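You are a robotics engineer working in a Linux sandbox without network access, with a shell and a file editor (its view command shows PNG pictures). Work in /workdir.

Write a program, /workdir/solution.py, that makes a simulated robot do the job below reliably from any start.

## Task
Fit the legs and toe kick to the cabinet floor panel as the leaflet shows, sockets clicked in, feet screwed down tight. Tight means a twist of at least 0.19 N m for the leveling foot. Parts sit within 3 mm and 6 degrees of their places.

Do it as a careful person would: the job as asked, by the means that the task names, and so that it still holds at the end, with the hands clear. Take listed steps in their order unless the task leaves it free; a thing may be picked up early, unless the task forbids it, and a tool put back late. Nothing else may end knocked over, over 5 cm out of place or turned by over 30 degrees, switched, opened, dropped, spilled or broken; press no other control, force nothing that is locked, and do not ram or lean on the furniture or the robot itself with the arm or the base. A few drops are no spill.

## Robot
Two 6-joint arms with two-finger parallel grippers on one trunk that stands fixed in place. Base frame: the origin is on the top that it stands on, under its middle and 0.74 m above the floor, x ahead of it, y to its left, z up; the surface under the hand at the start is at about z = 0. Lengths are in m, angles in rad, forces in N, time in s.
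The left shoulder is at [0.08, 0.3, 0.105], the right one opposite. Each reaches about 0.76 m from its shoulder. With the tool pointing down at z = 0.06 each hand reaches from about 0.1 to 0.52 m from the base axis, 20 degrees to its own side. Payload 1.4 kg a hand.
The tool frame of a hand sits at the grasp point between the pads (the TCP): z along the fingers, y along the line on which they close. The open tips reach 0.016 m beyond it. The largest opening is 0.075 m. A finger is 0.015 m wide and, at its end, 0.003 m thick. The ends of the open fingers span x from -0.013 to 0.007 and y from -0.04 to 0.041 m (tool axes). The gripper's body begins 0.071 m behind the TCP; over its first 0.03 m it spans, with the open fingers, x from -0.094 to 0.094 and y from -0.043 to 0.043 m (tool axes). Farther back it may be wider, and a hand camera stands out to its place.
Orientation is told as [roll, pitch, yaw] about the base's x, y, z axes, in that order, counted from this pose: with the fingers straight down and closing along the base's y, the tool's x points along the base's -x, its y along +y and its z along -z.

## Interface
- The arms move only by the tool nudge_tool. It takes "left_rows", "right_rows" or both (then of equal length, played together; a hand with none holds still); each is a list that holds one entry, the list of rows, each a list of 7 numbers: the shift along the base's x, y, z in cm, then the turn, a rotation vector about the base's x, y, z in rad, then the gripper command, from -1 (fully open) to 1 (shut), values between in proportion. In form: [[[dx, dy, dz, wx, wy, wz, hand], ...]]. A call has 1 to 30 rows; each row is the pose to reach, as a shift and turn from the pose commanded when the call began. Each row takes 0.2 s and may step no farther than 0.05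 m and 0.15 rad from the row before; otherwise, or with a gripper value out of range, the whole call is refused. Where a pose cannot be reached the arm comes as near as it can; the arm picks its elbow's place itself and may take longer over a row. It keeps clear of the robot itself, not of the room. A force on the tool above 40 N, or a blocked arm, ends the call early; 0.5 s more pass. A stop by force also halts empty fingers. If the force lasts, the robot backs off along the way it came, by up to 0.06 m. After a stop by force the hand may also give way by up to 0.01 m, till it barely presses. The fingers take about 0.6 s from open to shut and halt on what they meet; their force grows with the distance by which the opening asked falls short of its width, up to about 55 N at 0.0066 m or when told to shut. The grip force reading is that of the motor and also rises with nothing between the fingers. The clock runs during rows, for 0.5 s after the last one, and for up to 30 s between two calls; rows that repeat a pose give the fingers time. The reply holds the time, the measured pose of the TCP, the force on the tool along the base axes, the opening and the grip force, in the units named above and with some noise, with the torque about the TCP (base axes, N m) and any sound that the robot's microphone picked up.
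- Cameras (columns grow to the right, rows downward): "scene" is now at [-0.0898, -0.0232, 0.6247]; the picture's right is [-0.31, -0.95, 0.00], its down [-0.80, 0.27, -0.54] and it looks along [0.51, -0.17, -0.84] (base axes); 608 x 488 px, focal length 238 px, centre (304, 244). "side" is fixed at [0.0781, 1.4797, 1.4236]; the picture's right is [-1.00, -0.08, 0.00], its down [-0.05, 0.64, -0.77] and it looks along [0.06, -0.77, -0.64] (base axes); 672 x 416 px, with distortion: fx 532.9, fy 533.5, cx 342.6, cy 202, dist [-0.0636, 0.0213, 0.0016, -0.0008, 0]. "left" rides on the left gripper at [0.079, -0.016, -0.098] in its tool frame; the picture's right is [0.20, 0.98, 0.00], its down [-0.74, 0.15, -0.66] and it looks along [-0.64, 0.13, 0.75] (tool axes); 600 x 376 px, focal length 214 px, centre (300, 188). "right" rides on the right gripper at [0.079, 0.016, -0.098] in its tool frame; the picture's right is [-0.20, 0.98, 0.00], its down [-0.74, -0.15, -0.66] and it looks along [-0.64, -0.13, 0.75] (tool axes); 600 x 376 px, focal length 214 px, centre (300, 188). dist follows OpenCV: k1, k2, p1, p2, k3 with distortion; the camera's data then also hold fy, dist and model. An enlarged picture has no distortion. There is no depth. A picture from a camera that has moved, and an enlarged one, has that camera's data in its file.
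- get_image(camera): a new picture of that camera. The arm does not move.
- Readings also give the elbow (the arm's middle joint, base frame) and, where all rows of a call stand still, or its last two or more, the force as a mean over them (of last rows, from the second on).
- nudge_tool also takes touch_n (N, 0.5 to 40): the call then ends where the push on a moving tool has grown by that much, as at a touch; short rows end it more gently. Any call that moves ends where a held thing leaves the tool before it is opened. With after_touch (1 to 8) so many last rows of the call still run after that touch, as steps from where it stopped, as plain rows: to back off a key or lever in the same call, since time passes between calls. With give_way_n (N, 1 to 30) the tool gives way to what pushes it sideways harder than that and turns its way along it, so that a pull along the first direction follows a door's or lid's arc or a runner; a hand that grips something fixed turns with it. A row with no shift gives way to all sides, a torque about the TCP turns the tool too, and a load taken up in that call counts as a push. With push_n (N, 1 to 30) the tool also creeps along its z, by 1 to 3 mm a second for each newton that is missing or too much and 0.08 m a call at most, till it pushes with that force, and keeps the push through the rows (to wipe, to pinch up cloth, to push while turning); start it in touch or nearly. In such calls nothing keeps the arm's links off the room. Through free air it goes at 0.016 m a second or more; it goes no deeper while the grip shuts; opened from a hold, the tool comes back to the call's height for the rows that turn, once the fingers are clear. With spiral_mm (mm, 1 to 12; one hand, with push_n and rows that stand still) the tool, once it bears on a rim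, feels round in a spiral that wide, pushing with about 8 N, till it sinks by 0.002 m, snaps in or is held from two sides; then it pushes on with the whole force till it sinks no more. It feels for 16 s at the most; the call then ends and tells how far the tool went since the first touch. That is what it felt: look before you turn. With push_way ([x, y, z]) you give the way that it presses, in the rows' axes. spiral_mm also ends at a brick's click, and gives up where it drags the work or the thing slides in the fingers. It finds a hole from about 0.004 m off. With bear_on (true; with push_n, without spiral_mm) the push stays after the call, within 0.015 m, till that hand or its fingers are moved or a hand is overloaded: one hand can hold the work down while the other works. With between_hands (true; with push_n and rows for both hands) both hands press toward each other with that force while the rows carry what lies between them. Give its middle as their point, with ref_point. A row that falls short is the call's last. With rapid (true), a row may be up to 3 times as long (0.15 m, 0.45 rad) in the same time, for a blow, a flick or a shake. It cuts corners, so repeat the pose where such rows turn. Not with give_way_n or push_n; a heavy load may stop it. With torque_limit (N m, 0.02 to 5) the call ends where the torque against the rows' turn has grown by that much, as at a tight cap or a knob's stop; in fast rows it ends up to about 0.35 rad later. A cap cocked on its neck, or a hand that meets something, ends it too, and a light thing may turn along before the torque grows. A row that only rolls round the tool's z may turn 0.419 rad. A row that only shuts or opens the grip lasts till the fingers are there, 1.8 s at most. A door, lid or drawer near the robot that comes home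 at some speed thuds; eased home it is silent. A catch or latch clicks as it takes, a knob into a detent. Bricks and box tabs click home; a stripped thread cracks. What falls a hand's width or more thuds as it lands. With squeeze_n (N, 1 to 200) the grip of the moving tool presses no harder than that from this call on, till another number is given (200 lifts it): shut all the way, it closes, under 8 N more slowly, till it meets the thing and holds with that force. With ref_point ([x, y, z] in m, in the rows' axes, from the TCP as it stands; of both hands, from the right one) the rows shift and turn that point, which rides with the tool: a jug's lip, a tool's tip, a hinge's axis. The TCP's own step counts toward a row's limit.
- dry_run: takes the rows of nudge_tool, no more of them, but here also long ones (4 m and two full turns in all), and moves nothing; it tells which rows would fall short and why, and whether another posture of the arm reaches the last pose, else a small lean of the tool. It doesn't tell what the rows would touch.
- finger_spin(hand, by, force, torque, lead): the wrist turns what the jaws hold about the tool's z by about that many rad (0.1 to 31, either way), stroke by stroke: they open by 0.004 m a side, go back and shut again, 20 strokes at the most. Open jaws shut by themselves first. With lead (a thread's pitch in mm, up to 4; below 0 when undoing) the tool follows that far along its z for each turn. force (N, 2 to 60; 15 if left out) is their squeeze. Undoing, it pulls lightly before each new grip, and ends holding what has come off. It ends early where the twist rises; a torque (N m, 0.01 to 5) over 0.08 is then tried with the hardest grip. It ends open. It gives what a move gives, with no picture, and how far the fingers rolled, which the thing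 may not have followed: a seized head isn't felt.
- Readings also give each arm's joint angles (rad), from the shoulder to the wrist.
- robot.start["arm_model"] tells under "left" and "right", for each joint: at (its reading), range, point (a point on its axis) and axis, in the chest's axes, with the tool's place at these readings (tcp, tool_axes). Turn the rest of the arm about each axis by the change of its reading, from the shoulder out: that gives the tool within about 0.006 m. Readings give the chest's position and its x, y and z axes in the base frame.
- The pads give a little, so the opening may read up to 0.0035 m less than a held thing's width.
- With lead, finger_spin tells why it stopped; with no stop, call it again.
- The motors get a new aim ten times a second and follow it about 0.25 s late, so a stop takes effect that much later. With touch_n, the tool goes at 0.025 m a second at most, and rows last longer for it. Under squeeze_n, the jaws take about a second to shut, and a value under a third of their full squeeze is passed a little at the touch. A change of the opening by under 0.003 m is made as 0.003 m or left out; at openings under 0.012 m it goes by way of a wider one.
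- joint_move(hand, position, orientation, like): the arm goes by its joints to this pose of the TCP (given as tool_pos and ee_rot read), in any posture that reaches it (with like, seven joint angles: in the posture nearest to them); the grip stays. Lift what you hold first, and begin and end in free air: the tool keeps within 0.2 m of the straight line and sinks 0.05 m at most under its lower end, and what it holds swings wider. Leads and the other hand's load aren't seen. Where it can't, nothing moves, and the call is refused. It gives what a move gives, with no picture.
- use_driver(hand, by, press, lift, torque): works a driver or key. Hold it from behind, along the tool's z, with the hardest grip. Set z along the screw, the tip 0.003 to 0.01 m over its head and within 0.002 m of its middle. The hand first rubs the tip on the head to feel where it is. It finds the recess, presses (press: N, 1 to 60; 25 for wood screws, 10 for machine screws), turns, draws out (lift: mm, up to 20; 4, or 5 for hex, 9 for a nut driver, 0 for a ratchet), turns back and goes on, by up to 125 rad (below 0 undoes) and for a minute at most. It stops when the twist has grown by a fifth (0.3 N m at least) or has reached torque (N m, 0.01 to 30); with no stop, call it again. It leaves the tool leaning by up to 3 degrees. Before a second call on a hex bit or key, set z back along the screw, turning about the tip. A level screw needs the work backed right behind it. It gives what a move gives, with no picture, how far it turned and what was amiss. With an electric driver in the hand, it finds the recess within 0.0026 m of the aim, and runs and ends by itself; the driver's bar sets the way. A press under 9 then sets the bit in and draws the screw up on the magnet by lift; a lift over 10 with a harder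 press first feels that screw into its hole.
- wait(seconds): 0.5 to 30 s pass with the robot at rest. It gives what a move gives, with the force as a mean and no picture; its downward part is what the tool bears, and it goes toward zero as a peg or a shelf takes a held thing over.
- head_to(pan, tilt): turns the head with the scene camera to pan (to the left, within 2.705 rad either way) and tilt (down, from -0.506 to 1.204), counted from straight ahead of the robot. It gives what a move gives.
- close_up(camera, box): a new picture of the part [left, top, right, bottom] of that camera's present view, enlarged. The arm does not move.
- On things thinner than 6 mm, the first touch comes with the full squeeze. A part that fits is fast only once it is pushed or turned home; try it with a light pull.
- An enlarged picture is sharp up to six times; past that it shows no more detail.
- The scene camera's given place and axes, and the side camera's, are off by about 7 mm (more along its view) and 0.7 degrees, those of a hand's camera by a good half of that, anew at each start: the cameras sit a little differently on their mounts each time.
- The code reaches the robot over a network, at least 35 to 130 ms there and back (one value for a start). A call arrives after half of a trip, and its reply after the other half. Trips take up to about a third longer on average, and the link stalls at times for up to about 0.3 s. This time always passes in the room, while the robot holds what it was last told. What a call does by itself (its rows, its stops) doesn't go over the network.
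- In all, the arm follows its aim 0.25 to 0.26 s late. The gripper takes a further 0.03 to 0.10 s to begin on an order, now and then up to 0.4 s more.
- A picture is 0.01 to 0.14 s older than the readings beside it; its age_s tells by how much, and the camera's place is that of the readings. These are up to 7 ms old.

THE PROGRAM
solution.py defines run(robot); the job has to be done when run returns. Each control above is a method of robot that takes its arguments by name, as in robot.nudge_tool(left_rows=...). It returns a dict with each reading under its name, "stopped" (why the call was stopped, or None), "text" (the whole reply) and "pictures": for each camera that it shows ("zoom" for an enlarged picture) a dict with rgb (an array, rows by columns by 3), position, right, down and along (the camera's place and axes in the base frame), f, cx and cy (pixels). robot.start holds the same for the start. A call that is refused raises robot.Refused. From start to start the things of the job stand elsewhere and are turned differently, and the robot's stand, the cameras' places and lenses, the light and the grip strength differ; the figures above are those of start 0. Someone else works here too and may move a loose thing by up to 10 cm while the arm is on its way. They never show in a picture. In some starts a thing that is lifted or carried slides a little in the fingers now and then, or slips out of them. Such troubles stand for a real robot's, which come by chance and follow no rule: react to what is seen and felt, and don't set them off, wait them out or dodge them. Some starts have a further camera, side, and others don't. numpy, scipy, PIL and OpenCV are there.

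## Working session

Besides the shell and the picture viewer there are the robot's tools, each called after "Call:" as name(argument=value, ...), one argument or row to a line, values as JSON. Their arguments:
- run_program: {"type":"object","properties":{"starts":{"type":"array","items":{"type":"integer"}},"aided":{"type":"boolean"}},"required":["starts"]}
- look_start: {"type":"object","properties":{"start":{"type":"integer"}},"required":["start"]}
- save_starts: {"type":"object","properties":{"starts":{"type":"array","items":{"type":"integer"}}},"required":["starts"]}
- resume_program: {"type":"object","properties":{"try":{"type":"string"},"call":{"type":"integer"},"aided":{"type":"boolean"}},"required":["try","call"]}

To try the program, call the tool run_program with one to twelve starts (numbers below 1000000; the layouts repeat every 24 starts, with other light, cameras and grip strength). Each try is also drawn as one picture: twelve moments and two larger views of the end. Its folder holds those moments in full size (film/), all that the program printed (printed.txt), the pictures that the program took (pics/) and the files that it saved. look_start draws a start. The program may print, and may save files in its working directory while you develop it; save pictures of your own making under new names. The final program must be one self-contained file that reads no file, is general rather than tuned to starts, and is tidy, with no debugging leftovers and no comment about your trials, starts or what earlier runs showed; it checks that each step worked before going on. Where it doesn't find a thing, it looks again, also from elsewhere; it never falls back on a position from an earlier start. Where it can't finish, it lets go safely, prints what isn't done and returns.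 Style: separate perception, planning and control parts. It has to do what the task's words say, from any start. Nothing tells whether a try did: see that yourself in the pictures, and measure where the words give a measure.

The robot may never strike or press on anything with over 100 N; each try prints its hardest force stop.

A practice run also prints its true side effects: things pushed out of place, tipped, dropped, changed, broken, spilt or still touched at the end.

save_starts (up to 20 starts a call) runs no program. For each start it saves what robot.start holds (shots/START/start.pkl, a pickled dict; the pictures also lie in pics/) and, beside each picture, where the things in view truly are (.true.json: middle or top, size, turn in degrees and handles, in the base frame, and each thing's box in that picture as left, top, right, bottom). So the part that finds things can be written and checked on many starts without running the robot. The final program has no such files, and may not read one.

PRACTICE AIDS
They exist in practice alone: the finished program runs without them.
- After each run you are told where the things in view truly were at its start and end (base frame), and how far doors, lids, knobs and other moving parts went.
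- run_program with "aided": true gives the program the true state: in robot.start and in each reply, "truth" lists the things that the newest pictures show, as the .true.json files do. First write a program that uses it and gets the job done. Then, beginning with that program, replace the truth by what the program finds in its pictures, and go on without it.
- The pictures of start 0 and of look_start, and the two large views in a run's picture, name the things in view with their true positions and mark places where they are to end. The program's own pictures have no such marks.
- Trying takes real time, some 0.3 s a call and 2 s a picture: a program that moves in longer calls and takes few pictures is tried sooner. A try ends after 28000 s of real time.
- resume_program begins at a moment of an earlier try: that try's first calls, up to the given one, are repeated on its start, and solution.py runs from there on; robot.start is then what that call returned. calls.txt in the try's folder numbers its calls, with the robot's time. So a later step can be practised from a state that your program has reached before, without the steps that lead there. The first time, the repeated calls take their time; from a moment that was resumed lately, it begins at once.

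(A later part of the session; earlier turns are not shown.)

```bash
cd /workdir; cat src/00* src/10_geometry.py src/20_parts.py src/30_kinematics.py 2>/dev/null
```

```text
"""Fit sockets, clips, posts, toe kick and feet to a cabinet floor panel, in the leaflet's order.

Perception fits edge models of the parts to the hand cameras' pictures and feeds one Kalman filter
that holds the parts' poses and each arm's calibration.  Planning picks grips, hand-overs and paths.
Control moves the arms and makes each joint by sight and feel.
"""
import itertools

import cv2
import numpy as np
from scipy.sparse.csgraph import dijkstra
from scipy.spatial import ConvexHull
from scipy.spatial.transform import Rotation

MM = 0.001
DEG = np.pi / 180
X, Y, Z = np.eye(3)
TOOL_DOWN = np.diag([-1.0, 1.0, -1.0])
HANDS = ("left", "right")
MAX_OPENING = 0.075


class Setback(Exception):
    """A step did not work this time and may be tried again."""


class Stopped(Setback):
    """The robot ended a move early."""


# ======================================================================================
# Geometry
# ======================================================================================

def rot(vector):
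    vector = np.asarray(vector, float)
    return Rotation.from_rotvec(vector.reshape(-1, 3)).as_matrix().reshape(vector.shape + (3,))


def rotvec(matrix):
    return Rotation.from_matrix(matrix.reshape(-1, 3, 3)).as_rotvec().reshape(matrix.shape[:-1])


def pose(rotation=np.eye(3), position=(0, 0, 0)):
    """A 4 x 4 transform, or a stack of them."""
    rotation, position = np.asarray(rotation, float), np.asarray(position, float)
    out = np.zeros(np.broadcast_shapes(rotation.shape[:-2], position.shape[:-1]) + (4, 4))
    out[..., :3, :3], out[..., :3, 3], out[..., 3, 3] = rotation, position, 1
    return out


def shift(x=0.0, y=0.0, z=0.0):
    return pose(position=(x, y, z))


def raised(frames, height):
    return pose(position=np.multiply.outer(height, Z)) @ frames


def spin(angle):
    return pose(rot(np.multiply.outer(angle, Z)))


def inverse(frame):
    back = np.swapaxes(frame[..., :3, :3], -1, -2)
    return pose(back, -(back @ frame[..., :3, 3:])[..., 0])


def apply(frame, points):
    return np.asarray(points, float) @ np.swapaxes(frame[..., :3, :3], -1, -2) + frame[..., None, :3, 3]


def nudged(frame, step):
    """The frame shifted by step[:3] and turned about its own origin by step[3:], in its parent's axes."""
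    return pose(rot(step[..., 3:]) @ frame[:3, :3], frame[:3, 3] + step[..., :3])


def difference(to, start):
    """The step for which nudged(start, step) is the frame 'to'."""
    turn = rotvec(to[..., :3, :3] @ np.swapaxes(start[..., :3, :3], -1, -2))
    return np.concatenate([to[..., :3, 3] - start[..., :3, 3], turn], axis=-1)


def length(vectors):
    return np.linalg.norm(vectors, axis=-1)


def wrapped(angle, period=2 * np.pi):
    return (angle + period / 2) % period - period / 2


def heading(frame):
    return np.arctan2(frame[1, 0], frame[0, 0])


def lean(frame):
    return np.arccos(np.clip(frame[2, 2], -1, 1))


def nearest_rotation(matrix):
    u, _, vt = np.linalg.svd(matrix)
    return u @ vt


def variances(*sigmas):
    return np.diag(np.hstack(sigmas) ** 2)


def ring(radius, z, count=32, centre=(0, 0)):
    angle = np.arange(count) * 2 * np.pi / count
    return np.c_[centre[0] + radius * np.cos(angle), centre[1] + radius * np.sin(angle), np.full(count, z)]


def circle_edge(radius, z, count=32, centre=(0, 0)):
    """Edge samples, each a point and its tangent."""
    unit = ring(1.0, 0.0, count)
    return np.c_[ring(radius, z, count, centre), np.cross(Z, unit)]


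def line_edge(start, end, spacing=4 * MM):
    start, run = np.asarray(start, float), np.subtract(end, start)
    count = max(2, int(round(length(run) / spacing)))
    along = (np.arange(count) + 0.5) / count
    return np.c_[start + along[:, None] * run, np.tile(run / length(run), (count, 1))]


def loop_edge(corners, spacing=4 * MM):
    return np.vstack([line_edge(corners[i - 1], corners[i], spacing) for i in range(len(corners))])


def rectangle(x0, x1, y0, y1, z):
    return np.array([(x0, y0, z), (x1, y0, z), (x1, y1, z), (x0, y1, z)])


class Solid:
    """A convex body, for telling what hides what."""

    def __init__(self, corners):
        self.corners = np.asarray(corners, float)
        self.planes = np.unique(np.round(ConvexHull(self.corners).equations, 6), axis=0)

    def hides(self, eye, points, margin):
        """Which of the sight lines from the eye to the points pass through the body, grown by the margin."""
        normals = self.planes[:, :3]
        outside = normals @ eye + self.planes[:, 3] - margin
        rate = (points - eye) @ normals.T
        crossing = -outside / np.where(np.abs(rate) < 1e-12, 1e-12, rate)
        enter = np.where(rate < 0, crossing, 0).max(axis=1)
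        leave = np.where(rate >= 0, crossing, 1).min(axis=1)
        return np.maximum(enter, 0) < np.minimum(leave, 1)

    def distance(self, points):
        return (points @ self.planes[:, :3].T + self.planes[:, 3]).max(axis=-1)


class Cylinder(Solid):
    def __init__(self, radius, low, high):
        super().__init__(np.vstack([ring(radius, low, 24), ring(radius, high, 24)]))
        self.radius, self.low, self.high = radius, low, high

    def distance(self, points):
        side = np.hypot(points[..., 0], points[..., 1]) - self.radius
        end = np.maximum(self.low - points[..., 2], points[..., 2] - self.high)
        return np.hypot(np.maximum(side, 0), np.maximum(end, 0)) + np.minimum(np.maximum(side, end), 0)

    def outline(self, eye):
        """The two straight edges of the side, as seen from the eye."""
        spread = np.arccos(min(1.0, self.radius / max(np.hypot(eye[0], eye[1]), 1e-6)))
        angles = np.arctan2(eye[1], eye[0]) + np.array([-spread, spread])
        feet = self.radius * np.c_[np.cos(angles), np.sin(angles)]
        return np.vstack([line_edge((*foot, self.low), (*foot, self.high), 3 * MM) for foot in feet])

    def skin(self):
        heights = np.linspace(self.low, self.high, 2 + int((self.high - self.low) / 0.02))
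        return np.vstack([ring(self.radius, z, 10) for z in heights])


class Box(Solid):
    def __init__(self, x0, x1, y0, y1, z0, z1):
        super().__init__(np.vstack([rectangle(x0, x1, y0, y1, z0), rectangle(x0, x1, y0, y1, z1)]))
        self.low, self.high = np.array([x0, y0, z0]), np.array([x1, y1, z1])

    def distance(self, points):
        beyond = np.maximum(self.low - points, points - self.high)
        return length(np.maximum(beyond, 0)) + np.minimum(beyond.max(axis=-1), 0)

    def edges(self, spacing=4 * MM):
        uprights = [line_edge(a, b, spacing) for a, b in zip(self.corners[:4], self.corners[4:])]
        return np.vstack([loop_edge(self.corners[:4], spacing), loop_edge(self.corners[4:], spacing)] + uprights)

    def skin(self):
        return np.vstack([self.corners, self.edges(0.015)[:, :3]])


class Shape:
    """A part's solids and the edges that show in a picture, in the part's own frame."""

    def __init__(self, solids, edges=(), outlined=()):
        self.solids, self.edges, self.outlined = solids, np.vstack([np.zeros((0, 6)), *edges]), outlined
        self.corners = np.vstack([self.edges[:, :3]] + [solid.corners for solid in solids])
        self.middle = (self.corners.min(axis=0) + self.corners.max(axis=0)) / 2
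        self.radius = length(self.corners - self.middle).max()

    def hides(self, eye, points, margin):
        hidden = np.zeros(len(points), bool)
        for solid in self.solids:
            hidden |= solid.hides(eye, points, margin)
        return hidden

    def edges_from(self, eye):
        edges = np.vstack([self.edges] + [cylinder.outline(eye) for cylinder in self.outlined])
        return edges[~self.hides(eye, edges[:, :3], -0.1 * MM)]

    def distance(self, points):
        return np.min([solid.distance(points) for solid in self.solids], axis=0)

    def skin(self):
        return np.vstack([solid.skin() for solid in self.solids])


# ======================================================================================
# The parts, the fixtures and the gripper.  A part's origin is the middle of its underside.
# ======================================================================================

PANEL_TOP = 0.018
HOLES = [(0.055, 0.135), (0.055, -0.135), (-0.075, 0.135), (-0.075, -0.135)]  # kick side first
SOCKET_SPIGOT, SOCKET_FLANGE_TOP, SOCKET_HEIGHT = 0.010, 0.014, 0.038
CLIP_SLOT, CLIP_FLOOR, CLIP_HEIGHT = 0.0432, 0.003, 0.030
POST_SPIGOT, POST_SHOULDER, POST_HEIGHT = 0.025, 0.082, 0.106
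FOOT_HUB, FOOT_HEIGHT = 0.028, 0.040
BOARD_LENGTH, BOARD_THICKNESS, BOARD_HEIGHT = 0.380, 0.012, 0.076
FIXTURE_FLOOR = 0.004
FINGER_TIP = 0.019


def turned_shape(steps, rims, extra_edges=(), extra_solids=()):
    """A stack of cylinders (radius, low, high) with visible rims (radius, height)."""
    cylinders = [Cylinder(*step) for step in steps]
    edges = [circle_edge(radius, z, int(12 + 1200 * radius)) for radius, z in rims]
    return Shape(cylinders + list(extra_solids), edges + list(extra_edges), cylinders)


def socket_shapes():
    steps = [(0.0165, 0, SOCKET_SPIGOT), (0.027, SOCKET_SPIGOT, SOCKET_FLANGE_TOP),
             (0.020, SOCKET_FLANGE_TOP, SOCKET_HEIGHT)]
    rims = [(0.0163, 0), (0.027, 0.0098), (0.027, 0.0138), (0.0201, 0.0138), (0.0201, SOCKET_HEIGHT)]
    bore = loop_edge(ring(0.0143, SOCKET_HEIGHT, 6), 2.5 * MM)
    return turned_shape(steps, rims, [bore]), turned_shape(steps, rims)


def clip_shapes():
    steps, rims = [(0.0245, 0, 0.022)], [(0.0245, 0), (0.0245, 0.022), (0.0206, 0.022)]
    near, far, wall, half = 0.0335, 0.053, 0.003, 0.016
    solids = [Box(0.02, near, -0.008, 0.008, 0, 0.022), Box(near, far, -half, half, 0, CLIP_FLOOR),
              Box(near, near + wall, -half, half, 0, 0.029), Box(far - wall, far, -half, half, 0, 0.029)]
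    edges = [line_edge((x, -half, z), (x, half, z), 3 * MM)
             for x, z in [(near, CLIP_HEIGHT), (far, CLIP_HEIGHT), (far, 0), (far - wall, CLIP_FLOOR)]]
    for side in (-1, 1):
        edges += [line_edge((x, side * half, CLIP_FLOOR), (x, side * half, 0.026))
                  for x in (near, near + wall, far - wall, far)]
        edges += [line_edge((near, side * half, 0), (far, side * half, 0)),
                  line_edge((0.025, side * 0.008, 0.022), (near, side * 0.008, 0.022))]
    return turned_shape(steps, rims, edges, solids), turned_shape(steps, rims)


def post_shapes():
    steps = [(0.018, POST_SPIGOT, POST_SHOULDER), (0.006, POST_SHOULDER, POST_HEIGHT - MM)]
    rims = [(0.018, 0.0258), (0.018, 0.0818), (0.0059, POST_HEIGHT - MM)]
    corners = ring(0.0138, 0.0, 6)
    spigot = [loop_edge(corners, 2.5 * MM)] + [line_edge(c, c + 0.02 * Z, 3 * MM) for c in corners]
    whole = turned_shape(steps, rims, spigot, [Cylinder(0.0119, 0, POST_SPIGOT)])
    return whole, turned_shape(steps, rims)


def foot_shapes():
    shape = turned_shape([(0.018, 0, FOOT_HUB), (0.027, FOOT_HUB, FOOT_HEIGHT - 1.5 * MM)],
                         [(0.0178, 0), (0.027, FOOT_HUB), (0.0261, FOOT_HEIGHT)])
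    return shape, shape


def board_shapes():
    box = Box(-BOARD_THICKNESS / 2, BOARD_THICKNESS / 2, -BOARD_LENGTH / 2, BOARD_LENGTH / 2, 0, BOARD_HEIGHT)
    shape = Shape([box], [box.edges()])
    return shape, shape


def panel_shapes():
    box = Box(-0.12, 0.12, -0.19, 0.19, 0, PANEL_TOP)
    label = loop_edge(rectangle(0.0992, 0.119, -0.1, 0.1, PANEL_TOP))
    holes = [circle_edge(0.0173, PANEL_TOP, 36, hole) for hole in HOLES]
    return Shape([box], [loop_edge(box.corners[4:]), label] + holes), Shape([box], [label])


def leaflet_shapes():
    """The leaflet's stand; its origin is the middle of the sheet's lower edge and it leans toward +x."""
    sheet = np.array([(0, -0.21, 0.002), (0, 0.21, 0.002), (0.149, 0.21, 0.264), (0.149, -0.21, 0.264)])
    shape = Shape([Solid(np.vstack([sheet, rectangle(0.002, 0.19, -0.21, 0.21, 0)]))], [loop_edge(sheet, 6 * MM)])
    return shape, shape


class Kind:
    """What is known of a sort of part.

    The probe is the share of its shape that looks the same however the part is turned; the period is the turn
    after which all of it does.  It is gripped across this width and at this height; rise is how far the hand
    keeps above it, or it above its seat, to be clear.
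    """

    def __init__(self, name, shapes, count, period, width=None, grip_height=None, rise=0.045):
        self.name, self.count, self.period = name, count, period
        self.shape, self.probe = shapes
        self.width, self.grip_height, self.rise = width, grip_height, rise


SOCKET = Kind("leg socket", socket_shapes(), 4, np.pi / 3, 0.040, 0.031)
CLIP = Kind("kick board clip", clip_shapes(), 2, 2 * np.pi, 0.049, 0.017)
POST = Kind("leg post", post_shapes(), 4, np.pi / 3, 0.036, 0.066, rise=0.065)
FOOT = Kind("leveling foot", foot_shapes(), 4, 10 * DEG, 0.054, 0.034, rise=0.038)
BOARD = Kind("toe kick board", board_shapes(), 1, np.pi, BOARD_THICKNESS, 0.055)
PANEL = Kind("floor panel", panel_shapes(), 1, 2 * np.pi)
LEAFLET = Kind("leaflet", leaflet_shapes(), 1, 2 * np.pi)
KINDS = (PANEL, BOARD, LEAFLET, SOCKET, CLIP, POST, FOOT)

RACK = Shape([Box(-0.145, 0.145, -0.03, 0.03, 0, 0.02)])
HOLDERS = Shape([Box(-0.027, 0.027, y - 0.017, y + 0.017, 0, 0.024) for y in (-0.12, 0.12)])
MAST = Shape([Cylinder(0.055, 0, 0.1), Cylinder(0.04, 0.1, 0.6)])
ARM_BASE = Shape([Cylinder(0.055, 0, 0.16), Box(-0.04, 0.04, -0.105, 0.105, 0, 0.02)])
TABLE = Shape([Box(-1, 1, -1, 1, -0.1, 0)])
SURROUNDINGS = Shape([Box(-1, 1, -1, -0.74, 0, 1), Box(-1, 1, 0.74, 1, 0, 1), Box(-1, -0.2, -1, 1, 0, 1)])
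UNSEEN = Shape([Box(-1, 1, -1, 1, 0, 0.12)])

FINGER_SECTIONS = [(FINGER_TIP, -0.004, 0.003), (-0.008, -0.029, 0.007), (-0.033, -0.05, 0.017),
                   (-0.05, -0.071, 0.024), (-0.071, -0.089, 0.024)]  # height, back edge, thickness
FINGER_OUTLINE = np.array([(-28.6, 0.7, -9.4), (-5.7, -0.1, 15.1), (5.0, 1.9, 18.8), (5.1, 7.6, -12.3),
                           (5.5, 22.1, -47.6)]) * MM


def finger_shape(side):
    """The finger on the tool's +y or -y side, with the origin on its pad."""
    cuts = [rectangle(back, 0.006, 0, side * thickness, z) for z, back, thickness in FINGER_SECTIONS]
    return Shape([Solid(np.vstack(pair)) for pair in zip(cuts, cuts[1:])])


def finger_edges(opening, eye):
    """The outlines of both fingers as the hand's camera sees them, in the tool's axes about the eye."""
    edges = []
    for side in (-1, 1):
        outline = FINGER_OUTLINE * (1, side, 1) + side * opening / 2 * Y - eye
        outline = outline if side * outline[0, 1] > 4 * MM else outline[2:]
        edges += [line_edge(a, b, 2 * MM) for a, b in zip(outline, outline[1:])]
    return Shape([], edges)


def hand_spheres(opening):
    """Centres in the tool's frame and radii of spheres that fill the fingers, the gripper's body and the camera."""
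    finger = [(0.016, 0.0025, (-0.003, 0.004)), (0.006, 0.003, (-0.011, 0.003)), (-0.004, 0.004, (-0.02, -0.009, 0.002)),
              (-0.017, 0.006, (-0.029, -0.015, 0.0)), (-0.033, 0.0095, (-0.04, -0.022, -0.004)),
              (-0.052, 0.013, (-0.06, -0.034, -0.007))]
    spheres = [(x, side * (opening / 2 + 0.9 * r), z, r) for z, r, xs in finger for x in xs for side in (-1, 1)]
    spheres += [(x, y, -0.087, 0.023) for x in (-0.073, -0.044, -0.015) for y in (-0.027, 0, 0.027)]
    spheres += [(-0.044, 0, z, 0.036) for z in (-0.12, -0.15, -0.18)]
    spheres += [(x, y, z, 0.021) for x, z in ((0.083, -0.105), (0.055, -0.125), (0.02, -0.135)) for y in (-0.014, 0.014)]
    return np.array(spheres)


FINGERS = {side: finger_shape(side) for side in (-1, 1)}
PALM = Shape([Box(-0.094, 0.007, -0.05, 0.05, -0.11, -0.062)])


# ======================================================================================
# Kinematics
# ======================================================================================

class Chain:
    """The six joints of one arm: a turning base, three parallel hinges, a wrist swing and a roll."""

    JOINTS = [0, 1, 3, 4, 5, 6]
    LEVEL = np.array([0, 0, np.pi / 2, 0, np.pi / 2, 0])
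    MASSES = np.array([1.3, 0.9, 0.3, 0.35, 0.7])

    def __init__(self, model, chest):
        self.limits = np.array(model["range"])[self.JOINTS]
        self.start = self.zero = np.array(model["at"])[self.JOINTS]
        self.points = np.array(model["point"])[self.JOINTS] + chest
        self.axes = np.array(model["axis"])[self.JOINTS]
        self.axes /= length(self.axes)[:, None]
        self.tool = pose(nearest_rotation(np.transpose(model["tool_axes"])), np.add(model["tcp"], chest))
        tool, axes, points = self.frames(self.LEVEL)
        self.zero, self.points, self.axes = self.LEVEL, points, np.round(axes)
        self.tool = pose(np.round(tool[:3, :3]), tool[:3, 3])
        self.base = points[0, :2]
        self.wrist = np.array([points[4, 0], self.base[1], points[5, 2]])

    def frames(self, angles):
        """The tool's pose and each joint's axis and place, for one posture or a stack of them."""
        angles = np.asarray(angles, float)
        turn, place = np.eye(3), np.zeros(angles.shape[:-1] + (3,))
        axes, points = [], []
        for i, (axis, point) in enumerate(zip(self.axes, self.points)):
            axes.append(np.broadcast_to(turn @ axis, place.shape))
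            points.append(turn @ point + place)
            cross = np.cross(np.eye(3), axis)
            angle = (angles[..., i] - self.zero[i])[..., None, None]
            turn = turn @ (np.eye(3) + np.sin(angle) * cross + (1 - np.cos(angle)) * (cross @ cross))
            place = points[-1] - turn @ point
        return pose(turn, place) @ self.tool, np.stack(axes, axis=-2), np.stack(points, axis=-2)

    def forward(self, angles):
        return self.frames(angles)[0]

    def weight_torques(self, angles):
        tool, axes, points = self.frames(angles)
        centres = [(points[..., 1, :] + points[..., 2, :]) / 2, (points[..., 2, :] + points[..., 3, :]) / 2,
                   points[..., 3, :], points[..., 4, :], tool[..., :3, 3] - 0.11 * tool[..., :3, 2]]
        torques = np.zeros(np.shape(angles))
        for link, (centre, mass) in enumerate(zip(centres, self.MASSES), start=1):
            levers = centre[..., None, :] - points[..., :link + 1, :]
            torques[..., :link + 1] += (np.cross(levers, -9.8 * mass * Z) * axes[..., :link + 1, :]).sum(axis=-1)
        return torques

    def backward(self, tool):
        """Joint angles for tool poses, elbow up; an elbow angle of zero where the arm is too short."""
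        hand = tool @ inverse(self.tool)
        wrist = hand[..., :3, :3] @ self.wrist + hand[..., :3, 3]
        out = wrist[..., :2] - self.base
        bearing = np.arctan2(out[..., 1], out[..., 0])
        local = spin(-bearing)[..., :3, :3] @ hand[..., :3, :3]
        pitch = np.arctan2(-local[..., 2, 0], local[..., 0, 0])
        swing = np.arcsin(np.clip(local[..., 1, 0], -1, 1))
        roll = np.arctan2(-local[..., 1, 2], local[..., 1, 1])
        plane = self.points[:, 0] - self.base[0] + 1j * self.points[:, 2]
        upper, fore = plane[2] - plane[1], plane[3] - plane[2]
        span = length(out) + 1j * wrist[..., 2] - (self.wrist[0] - self.points[3, 0]) * np.exp(-1j * pitch) - plane[1]
        bend = np.arccos(np.clip((abs(span) ** 2 - abs(upper) ** 2 - abs(fore) ** 2) / (2 * abs(upper * fore)), -1, 1))
        shoulder = np.angle(upper * (abs(upper) + abs(fore) * np.exp(-1j * bend)) / span)
        elbow = bend - np.angle(upper / fore)
        turns = [bearing * self.axes[0, 2], shoulder, elbow, wrapped(pitch - shoulder - elbow),
                 swing * self.axes[4, 2], roll * self.axes[5, 0]]
        angles = np.stack(turns, axis=-1) + self.zero
        angles[..., 2] *= bend > 0
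        return angles

    def slack(self, angles):
        """How far the posture is from the nearest joint stop or from a stretched elbow."""
        room = np.minimum(angles - self.limits[:, 0], self.limits[:, 1] - angles).min(axis=-1)
        return np.minimum(room, angles[..., 2] - 0.55)
```

```bash
cd /workdir; cat src/40_vision.py src/50_filter.py
```

```text
# ======================================================================================
# Perception: edge models in single pictures.  Poses here are in the camera's frame.
# ======================================================================================

class Picture:
    def __init__(self, rgb, focal, centre):
        self.rgb, self.focal, self.centre = rgb, focal, np.asarray(centre, float)
        self.size = np.array(rgb.shape[1::-1])
        self.smooth = cv2.GaussianBlur(rgb.astype(np.float32), (0, 0), 0.8)
        self.light = cv2.GaussianBlur(self.smooth.mean(axis=2), (0, 0), 3) + 20
        self.noise, self.fields = None, {}
        self.fields[0] = self.thin_edges()

    @classmethod
    def of(cls, data):
        return cls(data["rgb"], data["f"], (data["cx"] - 0.5, data["cy"] - 0.5))

    def thin_edges(self):
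        """Per pixel: the doubled-angle direction of the edge there, with a length that saturates at 1."""
        dx, dy = (cv2.Sobel(self.smooth, cv2.CV_32F, *order, scale=0.125) for order in ((1, 0), (0, 1)))
        xx, yy, xy = (dx * dx).mean(axis=2), (dy * dy).mean(axis=2), (dx * dy).mean(axis=2)
        slope, doubled = np.sqrt(xx + yy), np.arctan2(2 * xy, xx - yy)
        contrast = slope / self.light
        self.noise = max(0.008, 2.2 * np.percentile(contrast, 35))
        across = np.dstack([np.cos(doubled / 2), np.sin(doubled / 2)])
        grid = np.dstack(np.meshgrid(*map(np.arange, self.size)))
        crest = (slope >= self.sample(slope, grid + across)) & (slope > self.sample(slope, grid - across))
        weight = crest * contrast ** 4 / (contrast ** 4 + self.noise ** 4)
        return np.dstack([weight * np.cos(doubled), weight * np.sin(doubled)]).astype(np.float32)

    def field(self, blur):
        if blur not in self.fields:
            self.fields[blur] = cv2.GaussianBlur(self.fields[0], (0, 0), blur) * np.float32(2.5 * blur)
        return self.fields[blur]

    @staticmethod
    def sample(image, pixels, border=cv2.BORDER_REPLICATE):
        pixels = np.clip(pixels, -1e3, 1e4).astype(np.float32)
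        return cv2.remap(image, pixels[..., 0], pixels[..., 1], cv2.INTER_LINEAR, borderMode=border)

    def pixels(self, points):
        return points[..., :2] / np.maximum(points[..., 2:], 1e-3) * self.focal + self.centre

    def rays(self, pixels):
        return np.c_[(np.asarray(pixels, float) - self.centre) / self.focal, np.ones(len(pixels))]

    def shows(self, points, border=4):
        pixels = self.pixels(points)
        return (points[..., 2] > 0.03) & np.all((pixels > border) & (pixels < self.size - 1 - border), axis=-1)

    def trace(self, frames, edges):
        """Where edge samples fall in the picture, and their directions there."""
        points = apply(frames, edges[:, :3])
        tangents = edges[:, 3:] @ np.swapaxes(frames[..., :3, :3], -1, -2)
        along = tangents[..., :2] * points[..., 2:] - points[..., :2] * tangents[..., 2:]
        return points, self.pixels(points), along / (length(along)[..., None] + 1e-12)

    def agreement(self, frames, edges, blur):
        """For each of a stack of poses and each sample: 1 on an edge that runs its way, 0 on none."""
        _, pixels, along = self.trace(frames, edges)
        field = self.sample(self.field(blur), pixels, cv2.BORDER_CONSTANT)
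        a, b = along[..., 0], along[..., 1]
        return np.clip(field[..., 0] * (b * b - a * a) - field[..., 1] * 2 * a * b, -0.5, 1.0)

    def crossings(self, pixels, along, reach):
        """Signed distances to the edges that cross each sample's normal; infinite where there is none."""
        normals = np.c_[along[:, 1], -along[:, 0]]
        steps = np.arange(-reach - 2, reach + 3)
        line = pixels[:, None] + steps[:, None] * normals[:, None]
        profile = np.mean([self.sample(self.smooth, line + k * along[:, None]) for k in range(-2, 3)], axis=0)
        slope = np.sqrt(np.mean((profile[:, 2:] - profile[:, :-2]) ** 2, axis=2)) / 2
        before, here, after = slope[:, :-2], slope[:, 1:-1], slope[:, 2:]
        least = np.maximum(0.7 * self.noise * self.sample(self.light, pixels[:, None]), 0.25 * here.max(axis=1)[:, None])
        offsets = steps[2:-2] + 0.5 * (before - after) / np.minimum(before - 2 * here + after, -1e-9)
        return normals, np.where((here >= before) & (here > after) & (here > least), offsets, np.inf)

    def blue_only(self):
        red, green, blue = np.moveaxis(self.smooth, 2, 0)
        blueness = np.clip(((blue - red) / (blue + red + 20) - 0.08) / 0.12, 0, 1) * (blue > green)
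        closed = cv2.morphologyEx(blueness.astype(np.float32), cv2.MORPH_CLOSE, np.ones((7, 7)))
        return Picture(np.dstack([200 * closed] * 3).astype(np.uint8), self.focal, self.centre)

    def colour_at(self, points):
        return np.median(self.sample(self.smooth, self.pixels(points)[None])[0], axis=0)

    def straight_lines(self, shortest):
        crests = (length(self.fields[0]) > 0.6).astype(np.uint8)
        lines = cv2.HoughLinesP(crests, 1, 0.5 * DEG, shortest // 2, minLineLength=shortest, maxLineGap=3)
        lines = np.zeros((0, 2, 2)) if lines is None else lines.reshape(-1, 2, 2).astype(float)
        return lines[np.argsort(-length(lines[:, 0] - lines[:, 1]))]


class Match:
    """A fitted pose, the information that the picture gives about it, and how well the edges agree."""

    def __init__(self, frame, information, pull, quality, count, surprise):
        self.frame, self.information, self.pull = frame, information, pull
        self.quality, self.count, self.surprise = quality, count, surprise

    @property
    def merit(self):
        return self.quality - 0.002 * self.surprise


class EdgeFit:
    """Fits one shape to one picture.  Blockers are (shape, pose, margin) of what may stand in front of it."""

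    def __init__(self, picture, shape, blockers=()):
        self.picture, self.shape, self.blockers = picture, shape, blockers

    def unblocked(self, points):
        seen = self.picture.shows(points)
        for shape, frame, margin in self.blockers:
            if not seen.any():
                break
            middle = apply(frame, shape.middle)[0]
            if length(np.cross(points[seen], middle) / length(points[seen])[:, None]).min() < shape.radius + margin:
                back = inverse(frame)
                seen[seen] = ~shape.hides(back[:3, 3], apply(back, points[seen]), margin)
        return seen

    def edges(self, frame, most=260):
        edges = self.shape.edges_from(inverse(frame)[:3, 3])
        edges = edges[self.unblocked(apply(frame, edges[:, :3]))]
        return edges[np.linspace(0, len(edges) - 1, min(most, len(edges))).astype(int)]

    def quality(self, frame, blur=1.0):
        edges = self.edges(frame)
        return (self.picture.agreement(frame[None], edges, blur).mean(), len(edges)) if len(edges) else (0.0, 0)

    def gradients(self, frame, points, normals):
        """How far each sample moves along its normal, in pixels, per unit step of the pose."""
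        sideways = np.c_[normals, -(normals * points[:, :2]).sum(axis=1) / points[:, 2]]
        sideways *= self.picture.focal / points[:, 2:]
        return np.c_[sideways, np.cross(points - frame[:3, 3], sideways)]

    def search(self, guess, spread, keep=4):
        """Promising poses within the prior, by sampling it ever more finely."""
        edges = self.edges(guess, 120)
        points, _, along = self.picture.trace(guess, edges)
        gradients = self.gradients(guess, points, np.c_[along[:, 1], -along[:, 0]])
        blur = np.sqrt(np.mean(np.sum(gradients @ spread * gradients, axis=1)))
        if blur < 1.0:
            return [guess]
        random, root, width = np.random.default_rng(0), np.linalg.cholesky(spread), 1.2
        parents, count = np.zeros((1, 6)), int(np.clip(150 * blur, 400, 2500))
        while True:
            draws = parents[np.arange(count) % len(parents)]
            draws[len(parents):] += width * random.normal(size=(count - len(parents), 6))
            level = float(np.clip(np.round(0.3 * blur * width), 1, 8))
            scores = self.picture.agreement(nudged(guess, draws @ root.T), edges, level).mean(axis=1)
            parents = draws[np.argsort(0.002 * np.sum(draws ** 2, axis=1) - scores)[:count // 16]]
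            width *= 0.55
            if blur * width < 0.6:
                break
        chosen = []
        for step in parents @ root.T:
            if len(chosen) < keep and all(np.abs(gradients @ (step - other)).mean() > 1.5 for other in chosen):
                chosen.append(step)
        return [nudged(guess, step) for step in chosen]

    def refine(self, frame, guess, spread):
        prior = np.linalg.inv(spread)
        for reach in (5, 3, 2):
            edges = self.edges(frame)
            if len(edges) < 12:
                return None
            points, pixels, along = self.picture.trace(frame, edges)
            normals, offsets = self.picture.crossings(pixels, along, reach)
            gradients = self.gradients(frame, points, normals)
            noise = (0.4 ** 2 + (0.15 * MM * self.picture.focal / points[:, 2]) ** 2) * max(1.0, len(edges) / 40)
            away, step = difference(frame, guess), np.zeros(6)
            for _ in range(4):
                errors = offsets - (gradients @ step)[:, None]
                errors = errors[np.arange(len(edges)), np.abs(errors).argmin(axis=1)]
                weights = 1 / (1 + (errors / (0.45 * reach)) ** 2) ** 2 / noise
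                errors = np.where(np.isfinite(errors), errors, 0)
                information, pull = (gradients.T * weights) @ gradients, gradients.T @ (weights * errors)
                change = np.linalg.solve(information + prior, pull - prior @ (away + step))
                step += change
            frame = nudged(frame, step)
        away = difference(frame, guess)
        return Match(frame, information, pull - information @ change, *self.quality(frame), away @ prior @ away)

    def best(self, guess, spread):
        if len(self.edges(guess)) < 12:
            return None
        spread = spread + variances([0.02 * MM] * 3, [0.01 * DEG] * 3)
        matches = [self.refine(start, guess, spread) for start in [guess] + self.search(guess, spread)]
        return max(filter(None, matches), key=lambda match: match.merit, default=None)

    def best_spin(self, frame, period):
        """The pose turned about its own axis to where the edges agree best, and by how much it stands out."""
        turns = np.arange(-period / 2, period / 2, 3 * DEG)
        scores = np.array([self.quality(frame @ spin(turn), 1.5)[0] for turn in turns])
        return frame @ spin(turns[scores.argmax()]), scores.max() - np.median(scores)


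def on_plane(picture, camera, pixels, height):
    """Where the sight lines through the pixels meet a level plane; camera is its pose in the room."""
    rays = picture.rays(pixels) @ camera[:3, :3].T
    return camera[:3, 3] + rays * ((height - camera[2, 3]) / np.minimum(rays[:, 2:], -1e-3))


def scan_patches(fit, camera, rests, centres, size):
    """Poses in the room, best first, at which the shape may lie in one of its resting poses on square patches."""
    view, found = inverse(camera), []
    offsets = np.arange(-size / 2, size / 2, 2.5 * MM)
    grid = pose(position=np.array(list(itertools.product(offsets, offsets, [0.0]))))
    for centre, rest in itertools.product(centres, rests):
        middle = shift(*centre) @ rest
        edges = fit.shape.edges_from((inverse(middle) @ camera)[:3, 3])
        edges = edges[::1 + len(edges) // 70]
        scores = fit.picture.agreement(view @ grid @ middle, edges, 1.5).mean(axis=1)
        if scores.max() > 0.25:
            found.append((scores.max(), grid[scores.argmax()] @ middle))
    return [frame for _, frame in sorted(found, key=lambda item: -item[0])]


def scan_lines(fit, camera, rails, inside):
    """Poses in the room, best first, that lay a long level edge of the shape on a straight line in the picture.

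    A rail is a resting pose that puts such an edge along the y axis, with that edge's height.
    """
    view, found = inverse(camera), []
    slides = pose(position=np.outer(np.arange(-0.2, 0.2, 4 * MM), Y))
    for line, (rest, height) in itertools.product(fit.picture.straight_lines(36)[:70], rails):
        ends = on_plane(fit.picture, camera, line, height)
        run, middle = ends[1] - ends[0], ends.mean(axis=0)
        if not inside(middle) or length(run) > 0.45:
            continue
        for sense in (-1, 1):
            rail = shift(*middle[:2]) @ spin(np.arctan2(-sense * run[0], sense * run[1]))
            edges = fit.shape.edges_from((inverse(rail @ rest) @ camera)[:3, 3])[::2]
            frames = rail @ slides @ rest
            scores = fit.picture.agreement(view @ frames, edges, 2.0).mean(axis=1)
            found.append((scores.max(), frames[scores.argmax()]))
    return [frame for _, frame in sorted(found, key=lambda item: -item[0])]


def scan_label(blue, camera):
    """Poses in the room at which the panel may lie, going by blue strips of its label's size."""
    count, regions = cv2.connectedComponents((blue.rgb[..., 0] > 100).astype(np.uint8))
    found = []
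    for region in range(1, count):
        pixels = np.argwhere(regions == region)[:, ::-1]
        if len(pixels) < 60:
            continue
        points = on_plane(blue, camera, pixels, PANEL_TOP)[:, :2]
        middle, sides, angle = cv2.minAreaRect((points / MM).astype(np.float32))
        if 110 < max(sides) < 330 and 8 < min(sides) < 55 and length(np.array(middle)) < 800:
            across = angle * DEG + (np.pi / 2 if sides[0] > sides[1] else 0)
            found += [shift(*np.multiply(middle, MM)) @ spin(across + turn) @ shift(-0.109) for turn in (0, np.pi)]
    return found


# ======================================================================================
# Perception: one Kalman filter for the poses of all things and the errors of both arms
# ======================================================================================

STATE_SIZE = 2 * 29 + 6 * sum(kind.count for kind in KINDS)


def lever(arm):
    """How a step of a frame shows at a point that lies this far from its origin."""
    return np.block([[np.eye(3), np.cross(arm, np.eye(3))], [np.zeros((3, 3)), np.eye(3)]])


def turned(rotation):
    return np.kron(np.eye(2), rotation)


class Belief:
    """A pose, and how it changes with the filter's state."""

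    def __init__(self, frame, slope=None):
        self.frame, self.slope = frame, np.zeros((6, STATE_SIZE)) if slope is None else slope

    def __matmul__(self, other):
        frame = self.frame @ other.frame
        slope = lever(frame[:3, 3] - self.frame[:3, 3]) @ self.slope + turned(self.frame[:3, :3]) @ other.slope
        return Belief(frame, slope)

    def inverse(self):
        back = inverse(self.frame)
        return Belief(back, -turned(back[:3, :3]) @ lever(-self.frame[:3, 3]) @ self.slope)


class Unknown:
    """A pose or a vector in the filter's state."""

    def __init__(self, span):
        self.span, self.value = span, None

    def belief(self):
        return Belief(self.value, np.eye(6, STATE_SIZE, self.span.start))

    def move(self, step):
        if self.value is not None:
            self.value = nudged(self.value, step) if self.value.ndim == 2 else self.value + step


class Filter:
    def __init__(self):
        self.spread, self.unknowns = np.zeros((STATE_SIZE, STATE_SIZE)), []

    def unknown(self, value=None, spread=np.zeros((6, 6))):
        first = self.unknowns[-1].span.stop if self.unknowns else 0
        self.unknowns.append(Unknown(slice(first, first + len(spread))))
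        self.reset(self.unknowns[-1], value, spread)
        return self.unknowns[-1]

    def reset(self, unknown, value, spread):
        unknown.value = value
        self.loosen(unknown, spread, keep=0.0)

    def loosen(self, unknown, spread, keep=1.0):
        self.spread[unknown.span] *= keep
        self.spread[:, unknown.span] *= keep
        self.spread[unknown.span, unknown.span] += spread

    def spread_of(self, belief):
        return belief.slope @ self.spread @ belief.slope.T

    def correct(self, predict, match, floor):
        """Takes in a match of the pose that predict() gives; no picture tells it better than the floor."""
        soften = np.linalg.inv(np.eye(6) + match.information @ floor)
        information, pull, moved = soften @ match.information, soften @ match.pull, np.zeros(STATE_SIZE)
        for _ in range(2):
            belief = predict()
            cross = self.spread @ belief.slope.T
            gain = cross @ np.linalg.inv(np.eye(6) + information @ belief.slope @ cross)
            step = gain @ (pull - information @ (difference(belief.frame, match.frame) - belief.slope @ moved))
            for unknown in self.unknowns:
                unknown.move((step - moved)[unknown.span])
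            moved = step
        self.spread -= gain @ information @ cross.T
        self.spread = (self.spread + self.spread.T) / 2


def camera_pose(data):
    return pose(nearest_rotation(np.transpose([data["right"], data["down"], data["along"]])), data["position"])


class ArmModel:
    """Where an arm's tool and camera truly are, given the joint angles that it reads."""

    JITTER = variances([0.5 * MM] * 3, [0.12 * DEG] * 3)
    known = True

    def __init__(self, hand, start, estimate):
        self.hand, self.estimate = hand, estimate
        self.chain = Chain(start["arm_model"][hand], start["chest position"])
        self.angles, self.opening = self.chain.start, start[hand + "_width"]
        self.stand = shift(*self.chain.base)
        self.read_mount = inverse(self.chain.forward(self.angles)) @ camera_pose(start["pictures"][hand])
        axes = turned(self.read_mount[:3, :3])
        self.base = estimate.unknown(self.stand, variances([7 * MM] * 3, [1.0 * DEG] * 3))
        self.bends = estimate.unknown(np.zeros(11), variances([0.8 * DEG] * 3, [2.5 * DEG] * 3,
                                                              np.array([0.06, 0.08, 0.35, 0.35, 0.35]) * DEG))
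        self.jitter = estimate.unknown(pose(), self.JITTER)
        self.mount = estimate.unknown(self.read_mount, axes @ variances(3 * MM, 3 * MM, 5.5 * MM, [0.3 * DEG] * 3) @ axes.T)

    def read(self, angles):
        """Takes a new reading.  The error that the model leaves out fades and renews as the arm moves."""
        keep = np.exp(-length(angles - self.angles) / 0.5)
        self.angles, self.jitter.value = angles, nudged(pose(), keep * difference(self.jitter.value, pose()))
        self.estimate.loosen(self.jitter, (1 - keep ** 2) * self.JITTER, keep)

    def bend(self, angles):
        return self.bends.value[:6] + np.r_[0, self.bends.value[6:]] * self.chain.weight_torques(angles)

    def frames(self, angles):
        """The true tool poses and joint places for postures as they are read."""
        tools, _, joints = self.chain.frames(angles + self.bend(angles))
        placed = self.base.value @ inverse(self.stand)
        return placed @ tools @ self.jitter.value, apply(placed, joints)

    def postures(self, tools):
        """The joint angles that are read when the tool is truly at these poses."""
        bent = self.chain.backward(self.stand @ inverse(self.base.value) @ tools @ inverse(self.jitter.value))
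        return bent - self.bend(bent - self.bends.value[:6])

    @property
    def frame(self):
        return self.frames(self.angles)[0]

    def belief(self):
        tool, axes, joints = self.chain.frames(self.angles + self.bend(self.angles))
        per_joint = np.c_[np.cross(axes, tool[:3, 3] - joints), axes].T
        arm = Belief(tool)
        arm.slope[:, self.bends.span] = np.c_[per_joint, (per_joint * self.chain.weight_torques(self.angles))[:, 1:]]
        return self.base.belief() @ Belief(inverse(self.stand)) @ arm @ self.jitter.belief()

    def camera(self):
        return self.belief() @ self.mount.belief()


class Thing:
    """One part.  Its pose is kept relative to what carries it: the room, the panel or a hand."""

    def __init__(self, kind, estimate):
        self.kind, self.estimate, self.pose = kind, estimate, estimate.unknown()
        self.forget()

    def put(self, parent, frame, spread):
        """Sets the pose in the parent's frame; the spread is given in that frame's axes."""
        self.parent, self.misses = parent, 0
        self.estimate.reset(self.pose, frame, spread)

    def forget(self):
        self.put(None, None, np.zeros((6, 6)))
        self.fitted, self.spin_known = False, self.kind not in (SOCKET, CLIP, POST)

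    def loosen(self, spread):
        self.estimate.loosen(self.pose, spread)

    @property
    def known(self):
        return self.pose.value is not None and (self.parent is None or self.parent.known)

    @property
    def shape(self):
        return self.kind.shape if self.spin_known else self.kind.probe

    @property
    def frame(self):
        return self.pose.value if self.parent is None else self.parent.frame @ self.pose.value

    def belief(self):
        return self.pose.belief() if self.parent is None else self.parent.belief() @ self.pose.belief()
```

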